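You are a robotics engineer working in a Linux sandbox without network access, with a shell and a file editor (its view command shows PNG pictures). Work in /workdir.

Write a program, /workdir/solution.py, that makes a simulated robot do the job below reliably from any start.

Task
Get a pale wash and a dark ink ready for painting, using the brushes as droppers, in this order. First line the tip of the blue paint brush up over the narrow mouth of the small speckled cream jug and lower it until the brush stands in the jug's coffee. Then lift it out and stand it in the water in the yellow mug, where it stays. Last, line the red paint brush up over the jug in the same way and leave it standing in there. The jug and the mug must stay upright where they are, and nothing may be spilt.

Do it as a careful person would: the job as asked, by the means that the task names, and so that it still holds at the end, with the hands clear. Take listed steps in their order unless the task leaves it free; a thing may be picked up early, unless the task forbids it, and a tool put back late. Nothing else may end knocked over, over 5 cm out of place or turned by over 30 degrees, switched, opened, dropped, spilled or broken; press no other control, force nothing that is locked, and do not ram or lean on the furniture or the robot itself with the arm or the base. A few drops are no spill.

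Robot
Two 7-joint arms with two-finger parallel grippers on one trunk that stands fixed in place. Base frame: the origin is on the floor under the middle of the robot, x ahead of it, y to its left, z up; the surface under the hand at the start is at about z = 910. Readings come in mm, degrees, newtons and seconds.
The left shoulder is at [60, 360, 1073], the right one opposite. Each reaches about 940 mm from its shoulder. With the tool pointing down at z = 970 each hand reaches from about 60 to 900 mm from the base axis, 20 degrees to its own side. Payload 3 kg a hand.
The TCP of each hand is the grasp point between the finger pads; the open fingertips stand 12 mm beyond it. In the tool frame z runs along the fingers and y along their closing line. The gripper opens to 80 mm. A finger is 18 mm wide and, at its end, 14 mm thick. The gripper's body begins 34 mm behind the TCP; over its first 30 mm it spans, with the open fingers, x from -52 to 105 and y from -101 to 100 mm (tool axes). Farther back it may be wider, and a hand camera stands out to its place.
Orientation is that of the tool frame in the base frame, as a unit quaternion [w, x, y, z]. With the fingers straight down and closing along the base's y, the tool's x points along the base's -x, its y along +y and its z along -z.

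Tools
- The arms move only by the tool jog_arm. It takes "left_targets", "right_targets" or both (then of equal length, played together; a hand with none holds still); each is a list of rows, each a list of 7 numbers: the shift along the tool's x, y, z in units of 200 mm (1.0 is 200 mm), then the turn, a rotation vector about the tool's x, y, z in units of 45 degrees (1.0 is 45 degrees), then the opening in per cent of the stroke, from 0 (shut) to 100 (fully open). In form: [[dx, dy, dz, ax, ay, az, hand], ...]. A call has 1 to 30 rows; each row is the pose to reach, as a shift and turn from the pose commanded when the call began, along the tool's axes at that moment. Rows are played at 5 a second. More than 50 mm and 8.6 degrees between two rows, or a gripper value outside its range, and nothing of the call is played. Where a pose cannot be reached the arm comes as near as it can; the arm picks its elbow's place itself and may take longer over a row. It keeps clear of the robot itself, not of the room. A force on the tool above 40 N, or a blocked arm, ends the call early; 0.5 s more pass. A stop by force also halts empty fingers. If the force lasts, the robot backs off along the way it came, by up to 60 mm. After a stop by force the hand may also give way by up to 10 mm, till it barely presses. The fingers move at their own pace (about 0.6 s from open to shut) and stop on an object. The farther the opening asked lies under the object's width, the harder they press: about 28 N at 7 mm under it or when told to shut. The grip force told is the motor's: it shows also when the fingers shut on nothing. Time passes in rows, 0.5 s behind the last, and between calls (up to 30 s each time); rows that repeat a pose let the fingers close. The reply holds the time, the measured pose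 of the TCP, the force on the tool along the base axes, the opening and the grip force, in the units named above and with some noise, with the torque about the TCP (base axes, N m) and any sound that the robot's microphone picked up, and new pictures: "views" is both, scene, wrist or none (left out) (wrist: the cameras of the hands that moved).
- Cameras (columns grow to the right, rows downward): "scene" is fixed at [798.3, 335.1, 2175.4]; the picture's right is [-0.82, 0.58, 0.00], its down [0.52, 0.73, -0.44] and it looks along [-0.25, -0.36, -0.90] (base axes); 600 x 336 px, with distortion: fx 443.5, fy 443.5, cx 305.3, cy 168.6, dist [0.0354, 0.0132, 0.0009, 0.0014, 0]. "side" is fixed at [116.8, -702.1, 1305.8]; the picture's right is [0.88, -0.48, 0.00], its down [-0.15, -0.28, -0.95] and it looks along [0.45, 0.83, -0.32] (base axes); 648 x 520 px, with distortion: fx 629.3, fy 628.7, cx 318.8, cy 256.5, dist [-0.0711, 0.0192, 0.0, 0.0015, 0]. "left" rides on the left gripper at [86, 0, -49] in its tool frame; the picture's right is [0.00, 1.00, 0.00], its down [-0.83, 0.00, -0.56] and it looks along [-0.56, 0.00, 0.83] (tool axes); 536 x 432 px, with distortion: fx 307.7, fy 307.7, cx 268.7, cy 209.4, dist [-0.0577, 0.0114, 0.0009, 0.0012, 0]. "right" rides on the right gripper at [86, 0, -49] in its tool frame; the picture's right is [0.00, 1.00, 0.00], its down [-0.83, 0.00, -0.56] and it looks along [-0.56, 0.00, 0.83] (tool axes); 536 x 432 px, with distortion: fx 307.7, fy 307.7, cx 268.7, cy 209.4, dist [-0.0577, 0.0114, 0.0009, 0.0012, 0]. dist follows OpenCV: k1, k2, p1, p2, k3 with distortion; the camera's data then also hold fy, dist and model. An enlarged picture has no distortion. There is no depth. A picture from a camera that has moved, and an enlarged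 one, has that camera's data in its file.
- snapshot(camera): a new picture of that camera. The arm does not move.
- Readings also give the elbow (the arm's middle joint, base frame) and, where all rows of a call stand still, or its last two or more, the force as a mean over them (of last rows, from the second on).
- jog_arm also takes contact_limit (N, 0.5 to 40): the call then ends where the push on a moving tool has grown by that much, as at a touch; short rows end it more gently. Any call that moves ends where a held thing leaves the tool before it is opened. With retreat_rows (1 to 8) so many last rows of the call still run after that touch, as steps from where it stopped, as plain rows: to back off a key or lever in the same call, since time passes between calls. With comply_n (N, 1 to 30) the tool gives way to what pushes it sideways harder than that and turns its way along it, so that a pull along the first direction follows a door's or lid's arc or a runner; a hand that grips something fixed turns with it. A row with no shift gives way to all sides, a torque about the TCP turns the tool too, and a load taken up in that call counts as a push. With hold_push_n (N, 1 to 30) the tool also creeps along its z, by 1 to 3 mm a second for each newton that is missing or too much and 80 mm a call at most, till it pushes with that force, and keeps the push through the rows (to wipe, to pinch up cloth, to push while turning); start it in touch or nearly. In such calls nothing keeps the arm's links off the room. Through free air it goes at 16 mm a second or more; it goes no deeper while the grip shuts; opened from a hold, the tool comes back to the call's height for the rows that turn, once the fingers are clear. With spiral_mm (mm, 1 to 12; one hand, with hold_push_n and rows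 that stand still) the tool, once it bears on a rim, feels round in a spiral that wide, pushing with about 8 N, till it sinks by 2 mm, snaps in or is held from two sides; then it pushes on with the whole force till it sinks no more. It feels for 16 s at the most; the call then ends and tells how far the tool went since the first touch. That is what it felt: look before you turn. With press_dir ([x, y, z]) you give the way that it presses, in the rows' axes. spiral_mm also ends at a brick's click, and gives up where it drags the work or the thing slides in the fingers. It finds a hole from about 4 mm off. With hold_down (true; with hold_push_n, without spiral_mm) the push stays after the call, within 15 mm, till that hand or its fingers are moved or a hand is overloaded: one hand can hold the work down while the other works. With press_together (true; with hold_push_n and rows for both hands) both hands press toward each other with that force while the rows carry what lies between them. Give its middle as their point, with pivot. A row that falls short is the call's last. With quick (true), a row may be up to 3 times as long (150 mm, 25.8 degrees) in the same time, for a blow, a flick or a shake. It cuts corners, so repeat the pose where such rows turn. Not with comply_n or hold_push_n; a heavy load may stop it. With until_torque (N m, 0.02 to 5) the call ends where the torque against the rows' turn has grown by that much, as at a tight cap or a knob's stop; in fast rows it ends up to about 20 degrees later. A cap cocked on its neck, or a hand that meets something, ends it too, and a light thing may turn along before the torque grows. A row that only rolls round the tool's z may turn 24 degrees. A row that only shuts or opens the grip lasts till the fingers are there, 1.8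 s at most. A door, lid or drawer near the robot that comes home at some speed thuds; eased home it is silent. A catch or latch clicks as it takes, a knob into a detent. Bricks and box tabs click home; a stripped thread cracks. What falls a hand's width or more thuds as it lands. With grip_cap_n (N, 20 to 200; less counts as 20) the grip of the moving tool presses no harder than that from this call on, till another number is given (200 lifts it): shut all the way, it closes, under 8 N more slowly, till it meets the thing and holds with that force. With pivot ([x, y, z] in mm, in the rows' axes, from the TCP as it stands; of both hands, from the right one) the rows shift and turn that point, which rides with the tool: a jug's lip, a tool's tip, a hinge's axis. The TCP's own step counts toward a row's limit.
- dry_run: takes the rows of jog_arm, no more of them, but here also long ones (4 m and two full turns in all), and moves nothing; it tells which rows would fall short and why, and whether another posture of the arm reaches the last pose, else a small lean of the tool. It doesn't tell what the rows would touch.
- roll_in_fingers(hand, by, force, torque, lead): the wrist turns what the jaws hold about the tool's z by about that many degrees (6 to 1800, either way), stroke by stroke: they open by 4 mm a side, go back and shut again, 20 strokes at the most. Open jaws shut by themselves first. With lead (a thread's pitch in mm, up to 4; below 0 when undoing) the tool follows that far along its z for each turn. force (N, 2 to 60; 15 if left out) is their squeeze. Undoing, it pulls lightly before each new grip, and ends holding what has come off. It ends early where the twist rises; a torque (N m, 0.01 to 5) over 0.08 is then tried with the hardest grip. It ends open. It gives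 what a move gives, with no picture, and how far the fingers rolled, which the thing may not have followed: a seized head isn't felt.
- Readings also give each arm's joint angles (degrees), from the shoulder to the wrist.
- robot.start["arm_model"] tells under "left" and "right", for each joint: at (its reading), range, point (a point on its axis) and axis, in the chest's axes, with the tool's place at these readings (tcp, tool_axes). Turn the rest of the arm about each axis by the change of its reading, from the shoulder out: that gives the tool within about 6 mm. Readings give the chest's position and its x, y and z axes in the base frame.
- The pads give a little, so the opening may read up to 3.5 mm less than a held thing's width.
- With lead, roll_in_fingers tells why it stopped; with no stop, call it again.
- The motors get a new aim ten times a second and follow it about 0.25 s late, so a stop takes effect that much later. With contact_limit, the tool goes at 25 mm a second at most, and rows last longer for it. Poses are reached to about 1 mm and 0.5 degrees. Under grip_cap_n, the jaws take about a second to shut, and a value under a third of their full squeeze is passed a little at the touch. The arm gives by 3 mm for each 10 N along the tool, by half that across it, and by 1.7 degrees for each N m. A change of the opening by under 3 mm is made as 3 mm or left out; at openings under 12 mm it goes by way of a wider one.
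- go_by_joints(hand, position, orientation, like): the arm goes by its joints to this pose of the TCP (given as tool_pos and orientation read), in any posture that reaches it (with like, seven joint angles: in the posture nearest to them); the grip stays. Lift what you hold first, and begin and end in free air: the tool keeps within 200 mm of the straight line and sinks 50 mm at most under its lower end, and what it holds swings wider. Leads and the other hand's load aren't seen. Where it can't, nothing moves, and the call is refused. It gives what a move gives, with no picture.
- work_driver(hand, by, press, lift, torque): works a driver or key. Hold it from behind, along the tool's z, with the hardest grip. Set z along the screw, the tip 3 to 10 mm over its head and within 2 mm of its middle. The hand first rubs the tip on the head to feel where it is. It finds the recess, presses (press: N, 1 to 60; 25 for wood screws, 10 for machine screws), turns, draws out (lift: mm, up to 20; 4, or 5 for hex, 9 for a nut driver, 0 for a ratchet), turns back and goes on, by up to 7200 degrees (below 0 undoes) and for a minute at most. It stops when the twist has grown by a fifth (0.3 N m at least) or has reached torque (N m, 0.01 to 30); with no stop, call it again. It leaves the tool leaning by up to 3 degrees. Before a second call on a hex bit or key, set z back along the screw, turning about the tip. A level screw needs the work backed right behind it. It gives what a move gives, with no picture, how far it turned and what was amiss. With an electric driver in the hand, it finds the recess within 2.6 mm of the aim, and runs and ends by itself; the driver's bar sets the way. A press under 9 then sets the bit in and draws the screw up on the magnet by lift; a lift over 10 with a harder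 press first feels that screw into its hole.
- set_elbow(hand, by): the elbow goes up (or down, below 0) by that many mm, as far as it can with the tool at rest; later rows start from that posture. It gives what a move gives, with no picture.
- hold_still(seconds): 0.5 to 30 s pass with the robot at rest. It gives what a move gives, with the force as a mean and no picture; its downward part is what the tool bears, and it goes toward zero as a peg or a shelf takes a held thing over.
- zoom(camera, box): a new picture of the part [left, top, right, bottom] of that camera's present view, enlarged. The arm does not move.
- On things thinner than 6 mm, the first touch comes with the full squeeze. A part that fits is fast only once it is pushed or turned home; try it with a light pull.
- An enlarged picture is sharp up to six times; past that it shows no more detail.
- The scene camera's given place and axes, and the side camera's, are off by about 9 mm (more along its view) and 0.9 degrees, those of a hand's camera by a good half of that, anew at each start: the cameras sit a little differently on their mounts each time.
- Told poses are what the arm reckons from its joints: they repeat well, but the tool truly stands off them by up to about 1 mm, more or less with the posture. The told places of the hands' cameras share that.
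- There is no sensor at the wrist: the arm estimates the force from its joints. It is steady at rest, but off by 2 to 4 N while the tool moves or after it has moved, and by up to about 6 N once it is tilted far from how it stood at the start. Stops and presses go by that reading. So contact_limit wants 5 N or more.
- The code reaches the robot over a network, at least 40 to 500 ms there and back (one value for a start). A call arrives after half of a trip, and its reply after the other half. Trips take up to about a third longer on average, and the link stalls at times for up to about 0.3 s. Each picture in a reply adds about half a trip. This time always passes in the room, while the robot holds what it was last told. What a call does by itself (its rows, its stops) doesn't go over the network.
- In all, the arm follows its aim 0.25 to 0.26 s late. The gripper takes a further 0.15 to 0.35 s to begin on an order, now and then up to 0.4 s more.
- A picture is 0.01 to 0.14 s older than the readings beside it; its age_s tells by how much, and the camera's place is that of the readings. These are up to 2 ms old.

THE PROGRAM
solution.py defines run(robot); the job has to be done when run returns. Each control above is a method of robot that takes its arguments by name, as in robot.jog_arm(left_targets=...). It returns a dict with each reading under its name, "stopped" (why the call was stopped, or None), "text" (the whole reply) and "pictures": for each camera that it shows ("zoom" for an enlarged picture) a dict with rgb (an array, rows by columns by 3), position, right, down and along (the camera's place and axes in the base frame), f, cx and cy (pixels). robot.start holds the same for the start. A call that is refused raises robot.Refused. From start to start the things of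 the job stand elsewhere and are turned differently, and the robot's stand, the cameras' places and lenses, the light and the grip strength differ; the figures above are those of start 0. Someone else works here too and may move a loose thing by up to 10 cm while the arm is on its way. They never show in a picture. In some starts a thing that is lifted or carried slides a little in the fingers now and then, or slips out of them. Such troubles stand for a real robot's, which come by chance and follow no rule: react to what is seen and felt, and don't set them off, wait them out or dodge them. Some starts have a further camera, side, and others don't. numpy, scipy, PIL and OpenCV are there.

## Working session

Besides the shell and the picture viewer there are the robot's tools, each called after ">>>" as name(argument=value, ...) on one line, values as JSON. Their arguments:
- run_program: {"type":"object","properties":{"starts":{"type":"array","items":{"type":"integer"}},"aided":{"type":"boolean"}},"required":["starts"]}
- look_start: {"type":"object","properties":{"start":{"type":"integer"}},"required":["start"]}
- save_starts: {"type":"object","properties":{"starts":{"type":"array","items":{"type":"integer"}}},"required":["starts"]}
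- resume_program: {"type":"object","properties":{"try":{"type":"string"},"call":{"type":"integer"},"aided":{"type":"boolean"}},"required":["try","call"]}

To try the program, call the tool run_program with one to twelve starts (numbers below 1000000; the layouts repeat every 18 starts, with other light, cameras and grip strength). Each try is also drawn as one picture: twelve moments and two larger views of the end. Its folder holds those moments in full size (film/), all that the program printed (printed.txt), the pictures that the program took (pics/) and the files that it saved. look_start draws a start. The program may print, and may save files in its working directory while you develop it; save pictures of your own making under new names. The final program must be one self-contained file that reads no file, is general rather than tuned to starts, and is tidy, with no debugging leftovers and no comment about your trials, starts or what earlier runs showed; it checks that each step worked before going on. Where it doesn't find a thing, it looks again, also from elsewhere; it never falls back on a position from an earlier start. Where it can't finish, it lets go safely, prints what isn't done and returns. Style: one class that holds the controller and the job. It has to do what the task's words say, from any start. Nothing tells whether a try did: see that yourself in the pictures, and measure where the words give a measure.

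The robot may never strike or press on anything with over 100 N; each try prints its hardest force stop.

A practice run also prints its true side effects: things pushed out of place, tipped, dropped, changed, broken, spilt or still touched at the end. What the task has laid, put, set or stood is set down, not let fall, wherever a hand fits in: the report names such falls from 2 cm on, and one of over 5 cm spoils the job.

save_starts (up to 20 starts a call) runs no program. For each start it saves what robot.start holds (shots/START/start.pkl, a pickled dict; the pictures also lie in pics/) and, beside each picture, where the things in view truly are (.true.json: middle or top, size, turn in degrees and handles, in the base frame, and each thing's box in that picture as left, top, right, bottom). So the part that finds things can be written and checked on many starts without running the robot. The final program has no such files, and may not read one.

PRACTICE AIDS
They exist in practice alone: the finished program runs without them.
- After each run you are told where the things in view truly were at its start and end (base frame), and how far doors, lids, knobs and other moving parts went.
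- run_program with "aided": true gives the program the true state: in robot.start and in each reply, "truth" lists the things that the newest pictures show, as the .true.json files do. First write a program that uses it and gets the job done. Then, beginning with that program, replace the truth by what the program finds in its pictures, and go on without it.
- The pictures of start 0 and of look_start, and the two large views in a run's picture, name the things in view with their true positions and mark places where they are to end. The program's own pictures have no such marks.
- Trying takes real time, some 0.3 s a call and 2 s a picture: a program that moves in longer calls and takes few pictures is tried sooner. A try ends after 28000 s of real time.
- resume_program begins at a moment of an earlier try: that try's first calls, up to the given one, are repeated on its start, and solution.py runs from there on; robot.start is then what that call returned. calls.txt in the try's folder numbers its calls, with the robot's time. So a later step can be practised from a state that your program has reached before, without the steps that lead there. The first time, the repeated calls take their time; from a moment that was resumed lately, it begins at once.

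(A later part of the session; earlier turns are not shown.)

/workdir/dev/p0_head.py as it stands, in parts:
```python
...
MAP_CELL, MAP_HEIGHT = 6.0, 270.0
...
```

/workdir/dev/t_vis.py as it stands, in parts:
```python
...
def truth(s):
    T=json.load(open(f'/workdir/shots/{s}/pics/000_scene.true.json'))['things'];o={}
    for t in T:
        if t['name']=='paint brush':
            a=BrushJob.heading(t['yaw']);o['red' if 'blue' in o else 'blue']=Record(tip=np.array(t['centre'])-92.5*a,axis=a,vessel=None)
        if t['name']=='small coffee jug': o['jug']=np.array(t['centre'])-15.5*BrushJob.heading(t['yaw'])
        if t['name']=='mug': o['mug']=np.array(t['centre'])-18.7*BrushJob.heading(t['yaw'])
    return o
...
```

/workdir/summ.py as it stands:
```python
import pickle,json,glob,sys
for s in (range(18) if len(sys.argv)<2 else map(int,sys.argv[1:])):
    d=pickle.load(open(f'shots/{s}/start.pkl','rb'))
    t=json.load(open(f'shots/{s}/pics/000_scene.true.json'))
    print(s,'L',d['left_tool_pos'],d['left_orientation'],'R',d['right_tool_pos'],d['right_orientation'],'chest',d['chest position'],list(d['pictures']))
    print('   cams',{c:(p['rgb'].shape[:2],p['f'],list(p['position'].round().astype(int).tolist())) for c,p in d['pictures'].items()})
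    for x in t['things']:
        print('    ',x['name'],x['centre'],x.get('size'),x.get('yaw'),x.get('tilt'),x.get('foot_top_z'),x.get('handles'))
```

```bash
cd /workdir/dev && cat p2_vision.py && cat probe_survey.py && cat t_vis.py && cat fake.py
```

```text
    # ---------------------------------------------------------------- pictures

    def look(self, side):
        return self.view(side, self.call("snapshot", camera=side)["pictures"][side])

    def view(self, side, picture):
        """A picture with its camera, its colour maps, and the part of it that the robot leaves free."""
        axes = np.column_stack([picture["right"], picture["down"], picture["along"]])
        view = Record(side=side, place=np.array(picture["position"], float), axes=Rotation.from_matrix(axes).as_matrix(),
                      focal=np.array([picture["f"], picture.get("fy", picture["f"])]),
                      middle=np.array([picture["cx"], picture["cy"]]), dist=np.array(picture.get("dist", np.zeros(5))))
        rgb = picture["rgb"].astype(np.float32)
        view.open = np.ones(rgb.shape[:2], np.float32)
        other = OTHER[side]
        fingers = self.placed(self.finger_balls(self.readings[side + "_gripper_width"]), *self.pose(side))
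        balls = np.vstack([fingers + [0, 0, 0, 6], self.balls(other, self.joints(other))])
        for pixel, depth, radius in zip(*self.project(view, balls[:, :3]), balls[:, 3]):
            if depth > radius and np.abs(pixel).max() < 5000:
                cv2.circle(view.open, tuple(pixel.astype(int).tolist()), int(1.15 * radius * view.focal[0] / depth), 0, -1)
        view.grey = rgb.mean(-1)
        smooth = cv2.GaussianBlur(rgb, (0, 0), 0.8)
        plain = smooth[(view.open > 0) & (np.ptp(smooth, axis=-1) < 0.2 * view.grey) & (view.grey > 50)]
        if len(plain) > 1000:
            smooth /= np.median(plain / plain.mean(-1, keepdims=True), axis=0)
        level = np.median(plain) if len(plain) > 1000 else 128.0
        light = smooth.mean(-1)
        red, green, blue = np.moveaxis(smooth / (light[..., None] + 0.1 * level), -1, 0)
        warm, rosy = (red + green) / 2 - blue, red - green

        def ramp(value, low, high):
            return np.clip((value - low) / (high - low), 0, 1).astype(np.float32)

        view.colour = {
            "red": np.maximum(np.minimum(red - 2 * green + blue, red - blue), 0).astype(np.float32),
            "blue": np.maximum(np.minimum(blue - red, 2 * (blue - green)), 0).astype(np.float32),
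            "yellow": ramp(warm - 2 * np.maximum(rosy - 0.1, 0), 0.3, 0.7),
            "cream": ramp(warm - 1.5 * np.abs(rosy - 0.015), 0.02, 0.08) * ramp(-warm, -0.55, -0.35),
            "thing": np.maximum(ramp(np.hypot(warm, rosy), 0.04, 0.09), ramp(-light, -0.55 * level, -0.45 * level)),
        }
        return view

    def camera(self, view, error=None):
        """Where a view's camera truly is, and its axes."""
        error = self.mount_error[view.side] if error is None else error
        return view.place + view.axes @ error[:3], view.axes @ Rotation.from_rotvec(error[3:], degrees=True).as_matrix()

    def project(self, view, points):
        """The pixels at which these points show, and their depths."""
        place, axes = self.camera(view)
        seen = (points - place) @ axes
        depth = seen[..., 2]
        x, y = (np.clip(seen[..., k] / np.maximum(depth, 1.0), -4, 4) for k in (0, 1))
        k1, k2, p1, p2, k3 = view.dist
        r2 = x * x + y * y
        gain = 1 + r2 * (k1 + r2 * (k2 + r2 * k3))
        bent = np.stack([x * gain + 2 * p1 * x * y + p2 * (r2 + 2 * x * x),
                         y * gain + 2 * p2 * x * y + p1 * (r2 + 2 * y * y)], -1)
        return bent * view.focal + view.middle, depth

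    def sample(self, view, points, *images):
        """What these images of a view hold at a grid of points; nought outside the picture."""
        pixels, depth = self.project(view, points)
        pixels = np.where(depth[..., None] > 20, pixels, -10).astype(np.float32)
        return [cv2.remap(image, pixels, None, cv2.INTER_LINEAR) for image in images]

    # ------------------------------------------------------------- the counter

    def speckle(self, view, step):
        """The counter's fine pattern as this view shows it from above, and where it shows at all."""
        points = self.at_height(self.lattice(MAP_LOW, MAP_HIGH, step), COUNTER_Z)
        grey, thing, free = self.sample(view, points, view.grey, view.colour["thing"], view.open)
        shown = cv2.erode(((free > 0.99) & (cv2.blur(thing, (5, 5)) < 0.5)).astype(np.uint8), np.ones((3, 3))) > 0
        fine = cv2.GaussianBlur(grey, (0, 0), 0.7) - cv2.GaussianBlur(grey, (0, 0), 2.5)
        fine /= np.sqrt(cv2.GaussianBlur(fine * fine, (0, 0), 3.0) + 0.5)
        return fine * shown, shown

    def calibrate(self, views):
        """Finds how the hand cameras sit on their mounts, by matching the counter's speckle between views."""
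        step, half, search = 1.25, 20, 18
        patterns = [self.speckle(view, step) for view in views]
        rays = []
        for (a, (first, first_shown)), (b, (second, second_shown)) in itertools.combinations(enumerate(patterns), 2):
            reach = half + search
            for i, j in itertools.product(*(range(reach, size - reach, 2 * half) for size in first.shape)):
                patch = np.s_[i - half:i + half + 1, j - half:j + half + 1]
                if min(first_shown[patch].mean(), second_shown[patch].mean()) < 0.9:
                    continue
                match = cv2.matchTemplate(second[i - reach:i + reach + 1, j - reach:j + reach + 1], first[patch],
                                          cv2.TM_CCOEFF_NORMED)
                u, v = np.unravel_index(match.argmax(), match.shape)
                if match[u, v] < 0.35 or min(u, v) == 0 or max(u, v) == 2 * search:
                    continue
                near = np.maximum(match[u - 1:u + 2, v - 1:v + 2] - match[u, v] / 2, 0)
                shift = np.array([u, v]) - search - 1 + ndimage.center_of_mass(near)
                for index, cell in ((a, np.array([i, j])), (b, [i, j] + shift)):
                    place, axes = self.camera(views[index])
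                    rays.append([index, *((np.append(MAP_LOW + step * cell, COUNTER_Z) - place) @ axes)])
        if len(rays) < 60:
            return
        which, rays = np.array(rays)[:, 0].astype(int), np.array(rays)[:, 1:]
        spread = np.tile([4, 4, 9, 0.4, 0.4, 0.4], 2)

        def misfit(unknown):
            errors = dict(zip(OTHER, unknown.reshape(2, 6)))
            cameras = [self.camera(view, errors[view.side]) for view in views]
            places, axes = (np.array(part)[which] for part in zip(*cameras))
            ways = self.apply(axes, rays)
            hits = places[:, :2] + ways[:, :2] * (COUNTER_Z - places[:, 2:]) / ways[:, 2:]
            return np.r_[(hits[::2] - hits[1::2]).ravel() / 3, unknown / spread]

        unknown = optimize.least_squares(misfit, np.zeros(12), loss="soft_l1", f_scale=0.5, x_scale=spread).x
        self.mount_error = dict(zip(OTHER, unknown.reshape(2, 6)))

    def map_counter(self, views):
        """Maps where the counter is bare, and how high the things on it may be."""
        fine = 4
        agreement = 0
        for (first, _), (second, _) in itertools.combinations([self.speckle(v, MAP_CELL / fine) for v in views], 2):
            agreement = np.maximum(agreement, cv2.blur(first * second, (13, 13))[::fine, ::fine])
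        bare = np.zeros(self.cells.shape[:2], bool)
        bare[:agreement.shape[0], :agreement.shape[1]] = agreement[:bare.shape[0], :bare.shape[1]] > 0.35
        labels, _ = ndimage.label(ndimage.binary_opening(bare, np.ones((5, 5))))
        if labels.any():
            self.bare = labels == np.bincount(labels[labels > 0]).argmax()

        if not self.bare.any():
            return

        # A place is empty if some view sees plain grey through it. Beyond the counter's front
        # and left edge the background has colours of its own, so a view says nothing there.
        front, left = self.cells[self.bare][:, 0].min() + 10, self.cells[self.bare][:, 1].max() - 10
        levels = np.arange(12.0, MAP_HEIGHT, MAP_CELL)
        points = np.concatenate([self.at_height(self.cells, COUNTER_Z + level) for level in levels])
        empty, witnesses = False, 0
        for view in views:
            tint = cv2.morphologyEx(np.maximum(view.colour["red"], view.colour["blue"]), cv2.MORPH_TOPHAT, np.ones((11, 11)))
            brush = cv2.dilate(tint, np.ones((3, 3))) > 0.15
            thing = ((cv2.blur(view.colour["thing"], (3, 3)) > 0.5) & ~brush).astype(np.uint8)
            thing = cv2.dilate(cv2.morphologyEx(thing, cv2.MORPH_CLOSE, np.ones((7, 7))), np.ones((3, 3)))
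            thing, free = self.sample(view, points, thing.astype(np.float32), view.open)
            place, _ = self.camera(view)
            behind = place + (points - place) * (place[2] - COUNTER_Z) / np.maximum(place[2] - points[..., 2:], 1)
            empty = empty | ((free > 0.99) & (thing < 0.01))
            witnesses = witnesses + ((free > 0.99) & (behind[..., 0] > front) & (behind[..., 1] < left))
        solid = ((witnesses >= 2) & ~empty).reshape(len(levels), *self.bare.shape)
        labels, _ = ndimage.label(ndimage.maximum_filter(solid, (15, 3, 3)))
        self.clutter = ((solid & np.isin(labels, labels[0][solid[0]])) * levels[:, None, None]).max(0)

    # ------------------------------------------------------------- the vessels

    def vessel_fit(self, view, shape, centre, half, step):
        """How well a vessel's outline fits its colour in this view for centres round this one, and with what weight."""
        heights, radii = shape.profile.T
        middle = COUNTER_Z + heights[-1] / 2
        place, _ = self.camera(view)
        slope = (centre[:2] - place[:2]) / (middle - place[2])
        band = 6.0
        size = step * np.ceil((1.15 * radii.max() + band + np.abs(slope) * heights[-1] * 0.65) / step)
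        if size.max() > 160:
            return 0.0, 0.0
        offsets = self.lattice(-size, size, step)
        levels = np.linspace(0, heights[-1], 17)
        shares = (COUNTER_Z + levels - middle) / (middle - place[2])
        off_axis = np.linalg.norm(offsets + shares[:, None, None, None] * (centre[:2] + offsets - place[:2]), axis=-1)
        outside = (off_axis - np.interp(levels, heights, radii)[:, None, None]).min(0)
        wall = ((outside < 0) & (outside > -2 * band) & (off_axis[-1] > radii[-1] - 3)).astype(np.float32)
        rim = ((outside > 0) & (outside < band)).astype(np.float32)
        points = self.at_height(centre[:2] + self.lattice(-size - half, size + half, step), middle)
        colour, free = self.sample(view, points, view.colour[shape.colour], view.open)
        (in_wall, wall_free), (in_rim, rim_free) = (
            [cv2.matchTemplate(image, mask / mask.sum(), cv2.TM_CCORR) for image in (colour * free, free)]
            for mask in (wall, rim))
        weight = np.clip(2 * np.minimum(wall_free, rim_free) - 0.8, 0, 1)
        return in_wall / np.maximum(wall_free, 0.1) - in_rim / np.maximum(rim_free, 0.1), weight

    def best_centre(self, views, name, centre, half, step):
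        """The best fitting centre of a vessel near this one, its fit, and how much of it could be seen."""
        fits = [self.vessel_fit(view, VESSELS[name], centre, half, step) for view in views]
        offsets = self.lattice([-half] * 2, [half] * 2, step)
        weight = sum(weight for _, weight in fits) + np.zeros(offsets.shape[:2])
        score = sum(fit * weight for fit, weight in fits) / np.maximum(weight, 1.0)
        best = np.unravel_index(score.argmax(), score.shape)
        return np.append(centre[:2] + offsets[best], COUNTER_Z), score[best], weight[best]

    def find_vessel(self, views, name, low, high):
        """Where a vessel stands within these bounds, or None."""
        tiles = self.lattice(np.add(low, 48), high, 96).reshape(-1, 2)
        centre, _, _ = max((self.best_centre(views, name, tile, 48, 4.0) for tile in tiles), key=lambda fit: fit[1])
        centre, score, _ = self.best_centre(views, name, centre, 8, 1.0)
        return centre if score > 0.25 else None

    # ------------------------------------------------------------- the brushes

    def stroke(self, view, colour, origin, first, second, half, step):
        """The handle-like stroke of this colour on a piece of a plane: its thick end and its other end, or None."""
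        grid = self.lattice(-np.array(half), half, step)
        tint, = self.sample(view, origin + grid[..., :1] * first + grid[..., 1:] * second, view.colour[colour])
        width = int(18 / step) | 1
        tint = cv2.morphologyEx(tint, cv2.MORPH_TOPHAT, cv2.getStructuringElement(cv2.MORPH_ELLIPSE, (width, width)))
        marked = tint > 0.13
        lines = cv2.HoughLinesP(marked.astype(np.uint8), 1, np.pi / 360, int(20 / step),
                                minLineLength=25 / step, maxLineGap=6 / step)
        spots, weights = grid[marked], tint[marked].astype(float)
        best, best_mass = None, 0.0
        for j0, i0, j1, i1 in [] if lines is None else lines[:60, 0]:
            centre, way = (grid[i0, j0] + grid[i1, j1]) / 2, self.unit(grid[i1, j1] - grid[i0, j0])
            span = np.array([-0.5, 0.5]) * np.linalg.norm(grid[i1, j1] - grid[i0, j0])
            for _ in range(4):
                along, across = (spots - centre) @ way, (spots - centre) @ [-way[1], way[0]]
                near = (np.abs(across) < 6) & (along > span[0] - 45) & (along < span[1] + 45)
                ticks = np.arange(along[near].min() - 1.5 * step, along[near].max() + 2 * step, step)
                mass = ndimage.uniform_filter1d(np.histogram(along[near], ticks, weights=weights[near])[0], 3)
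                solid = ndimage.binary_opening(mass > 0.2 * np.percentile(mass, 90), np.ones(int(5 / step)))
                if not solid.any():
                    break
                near &= solid[np.clip(np.digitize(along, ticks) - 1, 0, len(solid) - 1)]
                ends = centre + np.outer(ticks[np.flatnonzero(solid)[[0, -1]] + [0, 1]], way)
                centre = np.average(spots[near], axis=0, weights=weights[near])
                way = np.linalg.eigh(np.cov(spots[near].T, aweights=weights[near]))[1][:, 1]
                span = np.sort((ends - centre) @ way)
            else:
                beside = (np.abs(across) >= 6) & (np.abs(across) < 12) & (along > span[0]) & (along < span[1])
                total = weights[near].sum() - 3 * weights[beside].sum()
                if np.ptp(span) < BRUSH_LENGTH and total > max(best_mass, 40 / step ** 2):
                    best, best_mass = centre + np.outer(span[np.argsort(np.abs(span))], way), total
        return None if best is None else origin + best[:, :1] * first + best[:, 1:] * second

    def find_lying(self, views, colour, middle, half, step):
        """A brush that lies on the counter within these bounds, or None."""
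        origin = np.append(middle[:2], COUNTER_Z + BRUSH_RADIUS)
        strokes = [self.stroke(view, colour, origin, *np.eye(3)[:2], half, step) for view in views]
        strokes = np.array([ends for ends in strokes if ends is not None
                            and abs(np.linalg.norm(ends[1] - ends[0]) - (BRUSH_LENGTH - BRUSH_NECK)) < 14])
        if not len(strokes):
            return None
        alike = np.linalg.norm(strokes[:, None] - strokes, axis=-1).max(-1) < 15
        neck, end = strokes[alike[alike.sum(1).argmax()]].mean(0)
        axis = self.unit(end - neck)
        return Record(tip=neck - BRUSH_NECK * axis, axis=axis, vessel=None)

    def find_standing(self, views, colour, name):
        """A brush that stands in this vessel, from views of at least two sides, or None."""
        shape, centre = VESSELS[name], self.vessels[name].centre
        heights = np.array([shape.floor, shape.bore_height])
        middle = centre + 135 * UP
        normals, offsets = [], []
        for view in views:
            place, _ = self.camera(view)
            axes = self.frame(middle - place, UP)
            ends = self.stroke(view, colour, middle, axes[:, 0], axes[:, 1], (110, 120), 1.0)
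            if ends is not None:
                normal = self.unit(np.cross(ends[0] - place, ends[1] - place))
                normals.append(normal[:2])
                offsets.append(normal @ (place - centre) - normal[2] * heights)
        if len(normals) < 2 or np.linalg.svd(normals)[1][-1] < 0.25:
            return None
        low, high = np.linalg.lstsq(normals, offsets, rcond=None)[0].T
        if np.linalg.norm(low) > shape.profile[:, 1].max() + 5 or np.linalg.norm(high) > shape.bore + 5:
            return None
        return Record(tip=centre + [*low, shape.floor], axis=self.unit([*(high - low), np.ptp(heights)]), vessel=name)

    def find_held(self, view, neck_hidden=False):
        """Measures how the held brush sits between the pads. Tells whether it could be seen."""
        held = self.held
        place, axes = self.pose(held.side)
        tip, axis = place + axes @ held.tip, axes @ held.axis
        middle = tip + (BRUSH_NECK + BRUSH_LENGTH) / 2 * axis
        ends = self.stroke(view, held.colour, middle, axis, np.cross(axes[:, 1], axis), (130, 80), 0.7)
        if ends is None:
            return False
        neck, end = (ends[np.argsort(ends @ axis)] - place) @ axes
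        axis = self.unit(end - neck)
        if np.linalg.norm(end - neck) < 40 or np.linalg.norm(np.cross(neck, axis)) > 22:
            return False
        tip = end - BRUSH_LENGTH * axis if neck_hidden else neck - BRUSH_NECK * axis
        if neck_hidden and end @ axis < 15:
            tip = end + (held.tip - end) @ axis * axis
        held.tip, held.axis = tip, axis
        return True

import pickle,time
def run(robot):
    j=BrushJob(robot);log=[]
    st={k:v for k,v in robot.start.items() if k not in('pictures','truth')}
    for side in OTHER: log.append((side,robot.start['pictures'][side],st))
    def look(side,place,target):
        sg=1 if side=='left' else -1;f=np.array([1,sg,1.])
        off=np.array(list(itertools.product((0,-50),(0,50*sg),(0,-50))),float)
        t=time.process_time();t0=j.readings['time_s']
        ok=j.aim(side,place*f+off,target*f,np.linalg.norm(off,axis=1)/40)
        r=j.call('snapshot',camera=side)
        print(side,ok,r['pictures'][side]['position'],j.joints(side),round(time.process_time()-t,2),round(j.readings['time_s']-t0,1))
        log.append((side,r['pictures'][side],{k:v for k,v in j.readings.items() if k not in('pictures','truth')}))
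    A=np.array
    park=(A([560,380,1360.]),A([680,-20,910.]))
    look('left',*park);look('right',*park)
    for side in ('right','left'):
        look(side,A([780,200,1350.]),A([720,-20,910.]))
        look(side,A([560,20,1380.]),A([700,60,910.]))
        look(side,*park)
    pickle.dump((st,log),open('log.pkl','wb'))
import sys,time,pickle,json,glob;sys.path[:0]=['/workdir','/workdir/dev']
import numpy as np,cv2
np.set_printoptions(precision=1,suppress=True,linewidth=170)
exec(''.join(open(f'/workdir/dev/{p}.py').read() for p in('p0_head','p1_motion','p2_vision')))
import fake
def truth(s):
    T=json.load(open(f'/workdir/shots/{s}/pics/000_scene.true.json'))['things'];o={}
    for t in T:
        if t['name']=='paint brush':
            a=BrushJob.heading(t['yaw']);o['red' if 'blue' in o else 'blue']=Record(tip=np.array(t['centre'])-92.5*a,axis=a,vessel=None)
        if t['name']=='small coffee jug': o['jug']=np.array(t['centre'])-15.5*BrushJob.heading(t['yaw'])
        if t['name']=='mug': o['mug']=np.array(t['centre'])-18.7*BrushJob.heading(t['yaw'])
    return o
def load(s):
    st,L=pickle.load(open(f'/workdir/runs/004_start{s}/log.pkl','rb'))
    j=BrushJob(fake.Fake(s));V=[]
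    for i in (0,1,2,3,4,5,7,8):
        j.readings.update(L[i][2]);V.append(j.view(L[i][0],L[i][1]))
    j.readings.update(L[-1][2])
    return j,V
if __name__=='__main__':
  ims=[]
  for s in map(int,sys.argv[1:]):
    t=time.time();j,V=load(s);T=truth(s);j.calibrate(V);t1=time.time();j.map_counter(V);t2=time.time()
    print(s,j.mount_error['left'],j.mount_error['right'],end=' ')
    for n in VESSELS:
        c=j.find_vessel(V,n,MAP_LOW,MAP_HIGH);print(n,None if c is None else ((c-T[n])[:2],round(j.best_centre(V,n,c,8,1.)[1],2)),end=' ')
    t3=time.time()
    for n in ('blue','red'):
        b=j.find_lying(V,n,(MAP_LOW+MAP_HIGH)/2,(MAP_HIGH-MAP_LOW)/2,1.5)
        print(n,None if b is None else ((b.tip-T[n].tip)[:2],round(float(np.degrees(np.arccos(min(1,b.axis@T[n].axis)))),1)),end=' ')
    print(np.array([t1-t,t2-t1,t3-t2,time.time()-t3]))
    im=cv2.applyColorMap(np.clip(j.clutter,0,255).astype(np.uint8),cv2.COLORMAP_JET);im[j.clutter==0]=0;im[(j.clutter==0)&j.bare]=110
    ims.append(cv2.resize(im[::-1,::-1],None,fx=2.5,fy=2.5,interpolation=cv2.INTER_NEAREST))
  while len(ims)%5: ims.append(0*ims[0])
  cv2.imwrite('/tmp/a.png',np.vstack([np.hstack(ims[i:i+5]) for i in range(0,len(ims),5)]))
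import pickle,numpy as np
from scipy.spatial.transform import Rotation
class Fake:
    class Refused(Exception): pass
    def __init__(s,n): s.start=pickle.load(open(f'/workdir/shots/{n}/start.pkl','rb'));s.t=0
    def go_by_joints(s,hand,position,orientation,like):
        s.t+=2;print('   go',hand,np.round(position),np.round(like));return {'stopped':None,'time_s':s.t,hand+'_tool_pos':position,hand+'_orientation':orientation,hand+'_joint angles':like}
    def snapshot(s,camera): return {'pictures':s.start['pictures']}
```

```bash
cd /workdir && python summ.py 2>/dev/null | head -60; ls runs shots
```

```text
0 L [502.4, 196.7, 1252.4] [0.0, 0.0, 1.0, 0.0] R [471.7, -204.3, 1231.3] [0.0, 0.001, 1.0, 0.0] chest [0.1, -0.1, 1073.0] ['scene', 'right', 'left', 'side']
   cams {'scene': ((336, 600), 443.5, [798, 335, 2175]), 'right': ((432, 536), 307.7, [385, -203, 1281]), 'left': ((432, 536), 307.7, [418, 196, 1302]), 'side': ((520, 648), 629.3, [117, -702, 1306])}
     paint brush [700.0, -73.0, 913.0] [185.0, 7.0, 7.0] -151.0 1 [908.0, 919.0] None
     small coffee jug [529.0, -46.0, 950.0] [92.0, 60.0, 80.0] -174.0 0 [910.0, 990.0] [[486.0, -50.0, 961.0]]
     mug [542.0, 134.0, 957.0] [116.0, 78.0, 95.0] 8.0 0 [910.0, 1005.0] [[595.0, 141.0, 965.0]]
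     paint brush [521.0, -255.0, 913.0] [185.0, 7.0, 7.0] -165.0 1 [908.0, 919.0] None
     kettle lid [886.0, 144.0, 1125.0] None None None None [[879.0, 159.0, 1148.0]]
1 L [515.5, 291.4, 1270.1] [0.0, 0.0, 1.0, 0.0] R [508.9, -182.6, 1251.9] [0.0, 0.0, 1.0, 0.001] chest [0.2, -0.0, 1073.2] ['scene', 'right', 'left', 'side']
   cams {'scene': ((336, 600), 409.8, [813, 281, 1900]), 'right': ((432, 536), 307.7, [424, -184, 1301]), 'left': ((432, 536), 307.7, [428, 291, 1320]), 'side': ((520, 648), 653.5, [232, 764, 1374])}
     paint brush [506.0, -35.0, 913.0] [185.0, 7.0, 7.0] -89.0 1 [908.0, 919.0] None
     small coffee jug [645.0, 91.0, 950.0] [92.0, 60.0, 80.0] -160.0 0 [910.0, 990.0] [[605.0, 76.0, 961.0]]
     mug [652.0, 238.0, 957.0] [116.0, 78.0, 95.0] -174.0 0 [910.0, 1005.0] [[599.0, 232.0, 965.0]]
     paint brush [845.0, 37.0, 913.0] [185.0, 7.0, 7.0] 17.0 1 [908.0, 919.0] None
     kettle lid [886.0, 194.0, 1125.0] None None None None [[880.0, 209.0, 1148.0]]
2 L [557.9, 173.5, 1313.5] [0.0, 0.0, 1.0, 0.0] R [586.7, -281.6, 1309.3] [0.0, 0.0, 1.0, 0.0] chest [-0.1, 0.1, 1073.1] ['scene', 'right', 'left', 'side']
   cams {'scene': ((336, 600), 330.9, [811, -212, 1876]), 'right': ((432, 536), 307.7, [500, -282, 1358]), 'left': ((432, 536), 307.7, [472, 174, 1363]), 'side': ((520, 648), 609.3, [198, -686, 1318])}
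     paint brush [797.0, -35.0, 913.0] [185.0, 7.0, 7.0] 93.0 1 [908.0, 919.0] None
     small coffee jug [689.0, -19.0, 950.0] [92.0, 60.0, 80.0] -94.0 0 [910.0, 990.0] [[686.0, -61.0, 961.0]]
     mug [680.0, 180.0, 957.0] [116.0, 78.0, 95.0] -52.0 0 [910.0, 1005.0] [[713.0, 137.0, 965.0]]
     paint brush [658.0, -232.0, 914.0] [185.0, 7.0, 7.0] -129.0 1 [909.0, 919.0] None
     kettle lid [936.0, 144.0, 1125.0] None None None None [[929.0, 159.0, 1148.0]]
3 L [552.7, 232.6, 1233.0] [0.0, 0.0, 1.0, 0.0] R [517.5, -206.0, 1283.7] [0.0, 0.0, 1.0, 0.0] chest [0.0, 0.0, 1073.1] ['scene', 'right', 'left', 'side']
   cams {'scene': ((336, 600), 410.6, [484, 67, 1993]), 'right': ((432, 536), 307.7, [430, -206, 1333]), 'left': ((432, 536), 307.7, [470, 233, 1278]), 'side': ((520, 648), 628.3, [26, -689, 1277])}
     paint brush [560.0, -99.0, 913.0] [185.0, 7.0, 7.0] 164.0 1 [908.0, 919.0] None
     small coffee jug [564.0, 74.0, 950.0] [92.0, 60.0, 80.0] 33.0 0 [910.0, 990.0] [[600.0, 97.0, 961.0]]
     mug [616.0, 228.0, 957.0] [116.0, 78.0, 95.0] 59.0 0 [910.0, 1005.0] [[644.0, 274.0, 965.0]]
     paint brush [725.0, -225.0, 914.0] [185.0, 7.0, 7.0] -53.0 1 [909.0, 919.0] None
     kettle lid [886.0, 144.0, 1125.0] None None None None [[879.0, 159.0, 1148.0]]
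     kettle switch [812.0, 62.0, 948.0] None None None None [[809.0, 58.0, 952.0]]
     kettle [895.0, 117.0, 1024.0] [219.0, 156.0, 196.0] -70.0 0 [926.0, 1122.0] [[927.0, 29.0, 1039.0]]
4 L [497.1, 211.9, 1302.2] [0.0, 0.0, 1.0, 0.0] R [610.9, -166.5, 1273.0] [0.0, 0.0, 1.0, 0.0] chest [-0.0, -0.2, 1072.8] ['scene', 'right', 'left', 'side']
   cams {'scene': ((336, 600), 443.5, [472, 104, 1908]), 'right': ((432, 536), 307.7, [526, -166, 1322]), 'left': ((432, 536), 307.7, [411, 211, 1352]), 'side': ((520, 648), 636.1, [267, -717, 1260])}
     paint brush [640.0, 17.0, 913.0] [185.0, 7.0, 7.0] 146.0 1 [908.0, 919.0] None
     small coffee jug [482.0, 53.0, 950.0] [92.0, 60.0, 80.0] -96.0 0 [910.0, 990.0] [[478.0, 11.0, 961.0]]
     mug [683.0, 168.0, 957.0] [116.0, 78.0, 95.0] -49.0 0 [910.0, 1005.0] [[718.0, 128.0, 965.0]]
     paint brush [596.0, -141.0, 913.0] [185.0, 7.0, 7.0] -27.0 1 [908.0, 919.0] None
     lid [930.0, -110.0, 999.0] [61.0, 61.0, 15.0] -100.0 0 [991.0, 1006.0] None
     kettle lid [886.0, 144.0, 1125.0] None None None None [[879.0, 159.0, 1148.0]]
     kettle switch [812.0, 62.0, 948.0] None None None None [[809.0, 58.0, 952.0]]
5 L [628.2, 241.8, 1251.6] [0.0, 0.0, 1.0, 0.0] R [533.0, -214.7, 1295.5] [0.0, 0.001, 1.0, -0.001] chest [-0.1, 0.2, 1073.1] ['scene', 'right', 'left', 'side']
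   cams {'scene': ((336, 600), 296.2, [688, -86, 1980]), 'right': ((432, 536), 307.7, [448, -213, 1345]), 'left': ((432, 536), 307.7, [543, 240, 1301]), 'side': ((520, 648), 593.1, [196, -701, 1464])}
     paint brush [810.0, -153.0, 913.0] [185.0, 7.0, 7.0] -60.0 1 [908.0, 919.0] None
     small coffee jug [517.0, -47.0, 950.0] [92.0, 60.0, 80.0] 125.0 0 [910.0, 990.0] [[492.0, -12.0, 961.0]]
     mug [548.0, 202.0, 957.0] [116.0, 78.0, 95.0] -110.0 0 [910.0, 1005.0] [[529.0, 152.0, 965.0]]
     paint brush [688.0, -172.0, 913.0] [185.0, 7.0, 7.0] -64.0 1 [908.0, 919.0] None
     kettle lid [886.0, 94.0, 1125.0] None None None None [[879.0, 109.0, 1148.0]]
     kettle [895.0, 67.0, 1024.0] [219.0, 156.0, 196.0] -70.0 0 [926.0, 1122.0] [[927.0, -21.0, 1039.0]]
     desk fan vanes [853.0, 492.0, 1015.0] None None None None None
     kettle switch [812.0, 12.0, 948.0] None None None None [[809.0, 8.0, 952.0]]
     kettle base [884.0, 97.0, 921.0] [179.0, 179.0, 23.0] -70.0 0 [910.0, 933.0] None
6 L [515.5, 299.7, 1295.4] [0.0, 0.001, 1.0, 0.0] R [518.0, -158.0, 1252.6] [0.0, 0.001, 1.0, 0.0] chest [0.1, 0.1, 1072.9] ['scene', 'right', 'left', 'side']
   cams {'scene': ((336, 600), 443.5, [786, 35, 1902]), 'right': ((432, 536), 307.7, [432, -159, 1302]), 'left': ((432, 536), 307.7, [429, 301, 1345]), 'side': ((520, 648), 628.2, [15, -631, 1316])}
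     paint brush [520.0, 187.0, 913.0] [185.0, 7.0, 7.0] 103.0 1 [908.0, 919.0] None
     small coffee jug [619.0, 22.0, 950.0] [92.0, 60.0, 80.0] 172.0 0 [910.0, 990.0] [[576.0, 27.0, 961.0]]
     mug [681.0, 128.0, 957.0] [116.0, 78.0, 95.0] 5.0 0 [910.0, 1005.0] [[734.0, 133.0, 965.0]]
     paint brush [565.0, -263.0, 913.0] [185.0, 7.0, 7.0] 166.0 1 [908.0, 919.0] None
     kettle lid [886.0, 144.0, 1125.0] None None None None [[879.0, 159.0, 1148.0]]
7 L [575.8, 286.0, 1294.5] [0.0, 0.001, 1.0, 0.0] R [608.4, -182.2, 1224.5] [0.001, 0.0, 1.0, 0.0] chest [0.0, -0.1, 1073.1] ['scene', 'right', 'left', 'side']
   cams {'scene': ((336, 600), 393.4, [659, 129, 1949]), 'right': ((432, 536), 307.7, [522, -183, 1274]), 'left': ((432, 536), 307.7, [490, 287, 1344]), 'side': ((520, 648), 653.5, [182, 722, 1445])}
     paint brush [668.0, 83.0, 913.0] [185.0, 7.0, 7.0] 95.0 1 [908.0, 919.0] None
runs:
002_start1
003_start0
004_start1
004_start11
004_start13
004_start14
004_start16
004_start17
004_start2
004_start4
004_start7
004_start8

shots:
0
1
10
11
12
13
14
15
16
17
2
3
4
5
6
7
8
9
```

View /workdir/start0/pics/000_side.png

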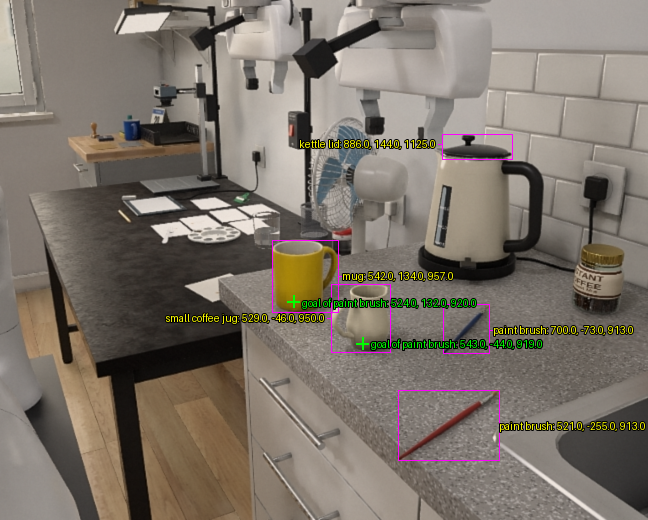

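```bash
cd /workdir/dev && sed -i 's/labels, _ = ndimage.label(ndimage.maximum_filter(solid, (15, 3, 3)))/labels, _ = ndimage.label(solid)/' p2_vision.py && cat > lay.py <<'E'
from t_vis import *
for s in range(18):
    T=truth(s)
    f=lambda b:f"tip({b.tip[0]:.0f},{b.tip[1]:.0f}) end({(b.tip+185*b.axis)[0]:.0f},{(b.tip+185*b.axis)[1]:.0f})"
    print(s,'blue',f(T['blue']),'red',f(T['red']),'jug',T['jug'][:2].round(),'mug',T['mug'][:2].round())
E
python lay.py; python t_vis.py 1 2 4 7 8 11 13 14 16 17
```

```text
0 blue tip(781,-28) end(619,-118) red tip(610,-231) end(432,-279) jug [544. -44.] mug [523. 131.]
1 blue tip(504,57) end(508,-127) red tip(757,10) end(933,64) jug [660.  96.] mug [671. 240.]
2 blue tip(802,-127) end(792,57) red tip(716,-160) end(600,-304) jug [690.  -4.] mug [668. 195.]
3 blue tip(649,-124) end(471,-74) red tip(669,-151) end(781,-299) jug [551.  66.] mug [606. 212.]
4 blue tip(717,-35) end(563,69) red tip(514,-99) end(678,-183) jug [484.  68.] mug [671. 182.]
5 blue tip(764,-73) end(856,-233) red tip(647,-89) end(729,-255) jug [526. -60.] mug [554. 220.]
6 blue tip(541,97) end(499,277) red tip(655,-285) end(475,-241) jug [634.  20.] mug [662. 126.]
7 blue tip(676,-9) end(660,175) red tip(810,-56) end(666,-172) jug [559. -48.] mug [663. 241.]
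8 blue tip(757,-130) end(641,-274) red tip(884,-82) end(836,-260) jug [752.   4.] mug [704. 260.]
9 blue tip(662,66) end(728,238) red tip(734,5) end(656,-163) jug [476. -18.] mug [557. 261.]
10 blue tip(790,9) end(752,189) red tip(558,-219) end(508,-41) jug [631. -32.] mug [575. 157.]
11 blue tip(498,76) end(498,-110) red tip(523,-229) end(687,-315) jug [661. -72.] mug [693. 175.]
12 blue tip(718,195) end(724,11) red tip(831,-246) end(809,-62) jug [538.  11.] mug [593. 247.]
13 blue tip(699,-78) end(543,-178) red tip(834,-109) end(808,-293) jug [697.  79.] mug [640. 178.]
14 blue tip(445,-64) end(445,-250) red tip(584,-98) end(540,-278) jug [571.  49.] mug [513. 223.]
15 blue tip(915,-112) end(743,-42) red tip(656,-72) end(574,-238) jug [563. -16.] mug [703. 115.]
16 blue tip(683,-169) end(511,-235) red tip(562,-272) end(738,-326) jug [496. -83.] mug [664. -10.]
17 blue tip(636,-91) end(540,-249) red tip(748,-251) end(932,-251) jug [766. -51.] mug [540. 180.]
1 [-10.   -1.1   3.   -0.2   0.1  -0.1] [ -0.4  -2.5 -10.5  -0.1   0.    0. ] jug (array([ 0.4, -0.3]), np.float64(0.56)) mug (array([-1.6,  0. ]), np.float64(0.41)) blue (array([0.2, 0.1]), 0.7) red (array([ 1.9, -1. ]), 0.8) [1.4 0.6 2.7 0.6]
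2 [-0.  -3.6 12.  -0.7 -0.4  0.2] [ 4.   0.6 -7.  -0.4 -0.2 -0.4] jug (array([-0.1,  0.5]), np.float64(0.64)) mug (array([ 1.5, -0.7]), np.float64(0.42)) blue (array([ 1.8, -0.6]), 0.8) red (array([ 0.6, -0.4]), 0.4) [1.5 0.6 2.6 0.5]
4 [ 5.3  6.5  3.1  0.2 -0.  -0.7] [-5.2  3.1  5.5  0.4  0.2 -0.3] jug (array([ 1.4, -1.4]), np.float64(0.51)) mug (array([ 1.3, -2.1]), np.float64(0.41)) blue (array([ 1.4, -0.5]), 0.8) red (array([ 1.5, -1.3]), 0.4) [1.4 0.5 2.5 0.5]
7 [-3.  -2.2 -2.2 -0.2  0.5 -0.6] [ 5.3 -8.1  1.1 -0.5  0.7 -0.9] jug (array([-0.3,  0.1]), np.float64(0.66)) mug (array([-0.3,  2. ]), np.float64(0.4)) blue (array([-0.2,  0.5]), 0.2) red (array([0.4, 0.7]), 0.2) [1.3 0.5 2.5 0.5]
8 [-0.7  1.2 -3.   0.1  0.3 -0.1] [-1.3  3.   4.  -0.2  0.  -0.1] jug (array([-0.4, -0.3]), np.float64(0.62)) mug (array([ 0.2, -0.2]), np.float64(0.44)) blue (array([1.3, 0.6]), 0.6) red (array([0.2, 1.4]), 0.6) [1.3 0.5 2.6 0.5]
11 [-0.4 -2.1 -1.9  0.1  0.1 -0. ] [ 2.8  2.1 -4.2 -0.2  0.2  0.2] jug (array([0. , 1.7]), np.float64(0.55)) mug (array([-1.8,  1.3]), np.float64(0.42)) blue (array([-1.1,  0.3]), 0.6) red (array([ 1.2, -0.9]), 0.7) [1.2 0.5 2.6 0.5]
13 [ 1.6 -0.8  9.4  0.7  0.8 -0.5] [-0.9  0.1 -0.4  0.3 -0.6  0.1] jug (array([ 0.5, -0.5]), np.float64(0.58)) mug (array([ 2.7, -0.7]), np.float64(0.37)) blue (array([ 1.2, -0.4]), 0.4) red (array([0.9, 0.1]), 0.5) [1.2 0.6 2.5 0.5]
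14 [ 0.9 -2.  -3.7  0.3  0.2  0.4] [ 7.6  0.9  2.5 -0.2  0.2  0.3] jug (array([0.4, 2.7]), np.float64(0.61)) mug (array([-0.2,  3.9]), np.float64(0.4)) blue (array([-2.8,  3.2]), 0.3) red (array([-1.3,  2.8]), 0.2) [1.3 0.5 2.7 0.5]
16 [ 5.3 -1.5  7.5  0.  -0.1 -0.5] [ 3.8  6.3 -2.8  0.  -0.3 -0.8] jug (array([3.9, 0.3]), np.float64(0.58)) mug (array([2.7, 0.2]), np.float64(0.37)) blue (array([0.8, 1.2]), 0.3) red (array([1.2, 0.6]), 0.5) [1.3 0.5 2.5 0.5]
17 [ 1.7  3.4 -4.3 -0.1  0.2 -0.4] [-5.6  2.5 23.8 -0.1  0.1 -0.6] jug (array([-1.5,  0.5]), np.float64(0.63)) mug (array([-0.1, -1.7]), np.float64(0.41)) blue (array([ 0.9, -0.7]), 0.1) red (array([ 1.9, -1.1]), 1.2) [1.5 0.5 2.7 0.5]
```

View /tmp/a.png

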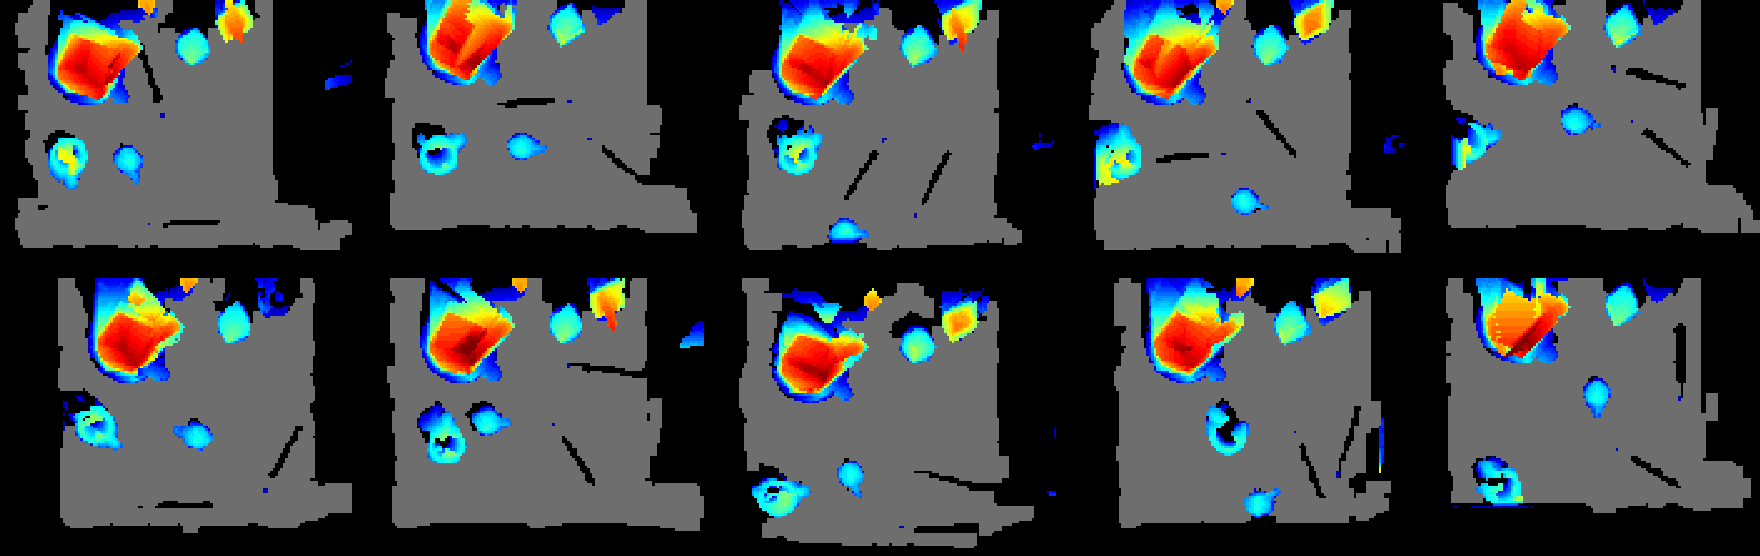

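```bash
cd /workdir/dev && sed -i 's/labels, _ = ndimage.label(solid)/labels, _ = ndimage.label(ndimage.maximum_filter1d(solid, 9, axis=0))/' p2_vision.py && python t_vis.py 1 2 4 7 8 11 13 14 16 17 >/dev/null
```

```text
(no output)
```

View /tmp/a.png

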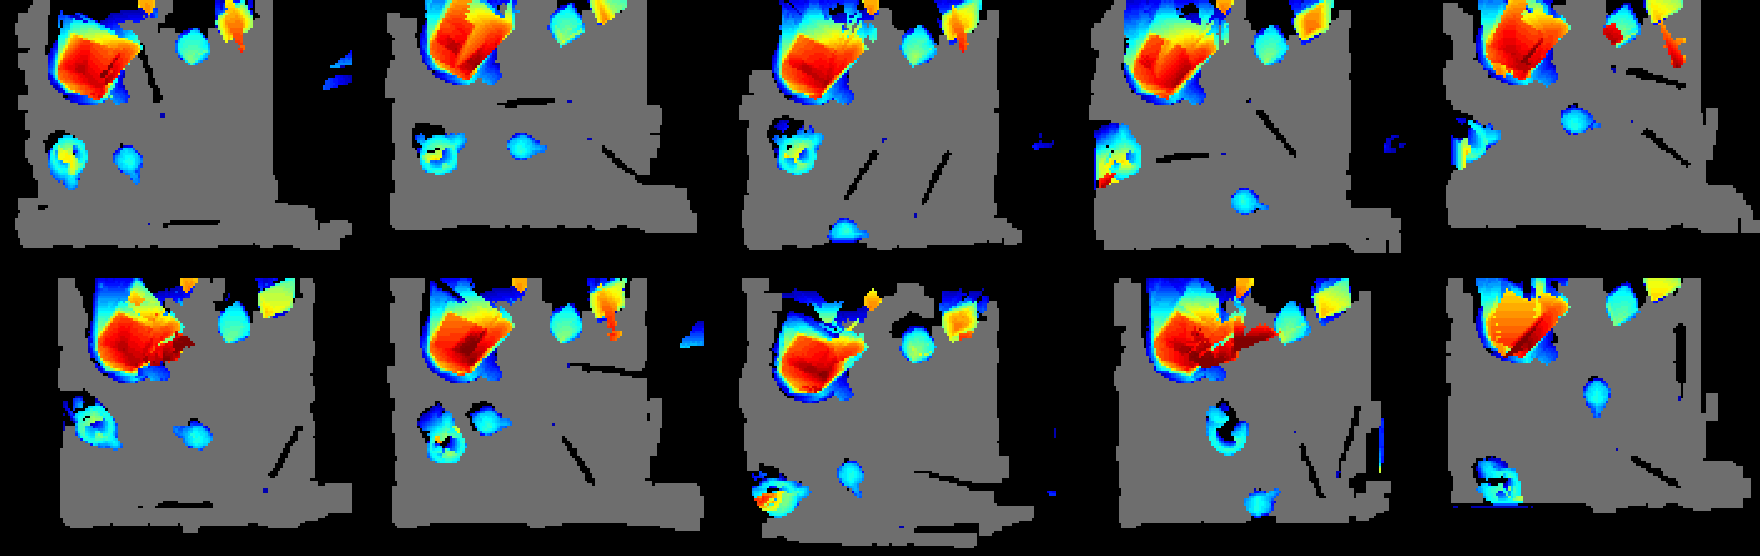

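```bash
cd /workdir/dev && python - <<'E'
s=open('p2_vision.py').read()
old=s[s.index("        labels, _ = ndimage.label(ndimage.maximum_filter1d"):s.index("    # ------------------------------------------------------------- the vessels")]
new='''        labels, _ = ndimage.label(solid)
        levels = levels[:, None, None]
        grounded = np.isin(labels, labels[0][solid[0]]) | (solid.cumsum(0) * MAP_CELL > 0.55 * levels)
        self.clutter = ((solid & grounded) * levels).max(0)

'''
open('p2_vision.py','w').write(s.replace(old,new))
E
python t_vis.py 1 2 4 7 8 11 13 14 16 17 >/dev/null
```

```text
(no output)
```

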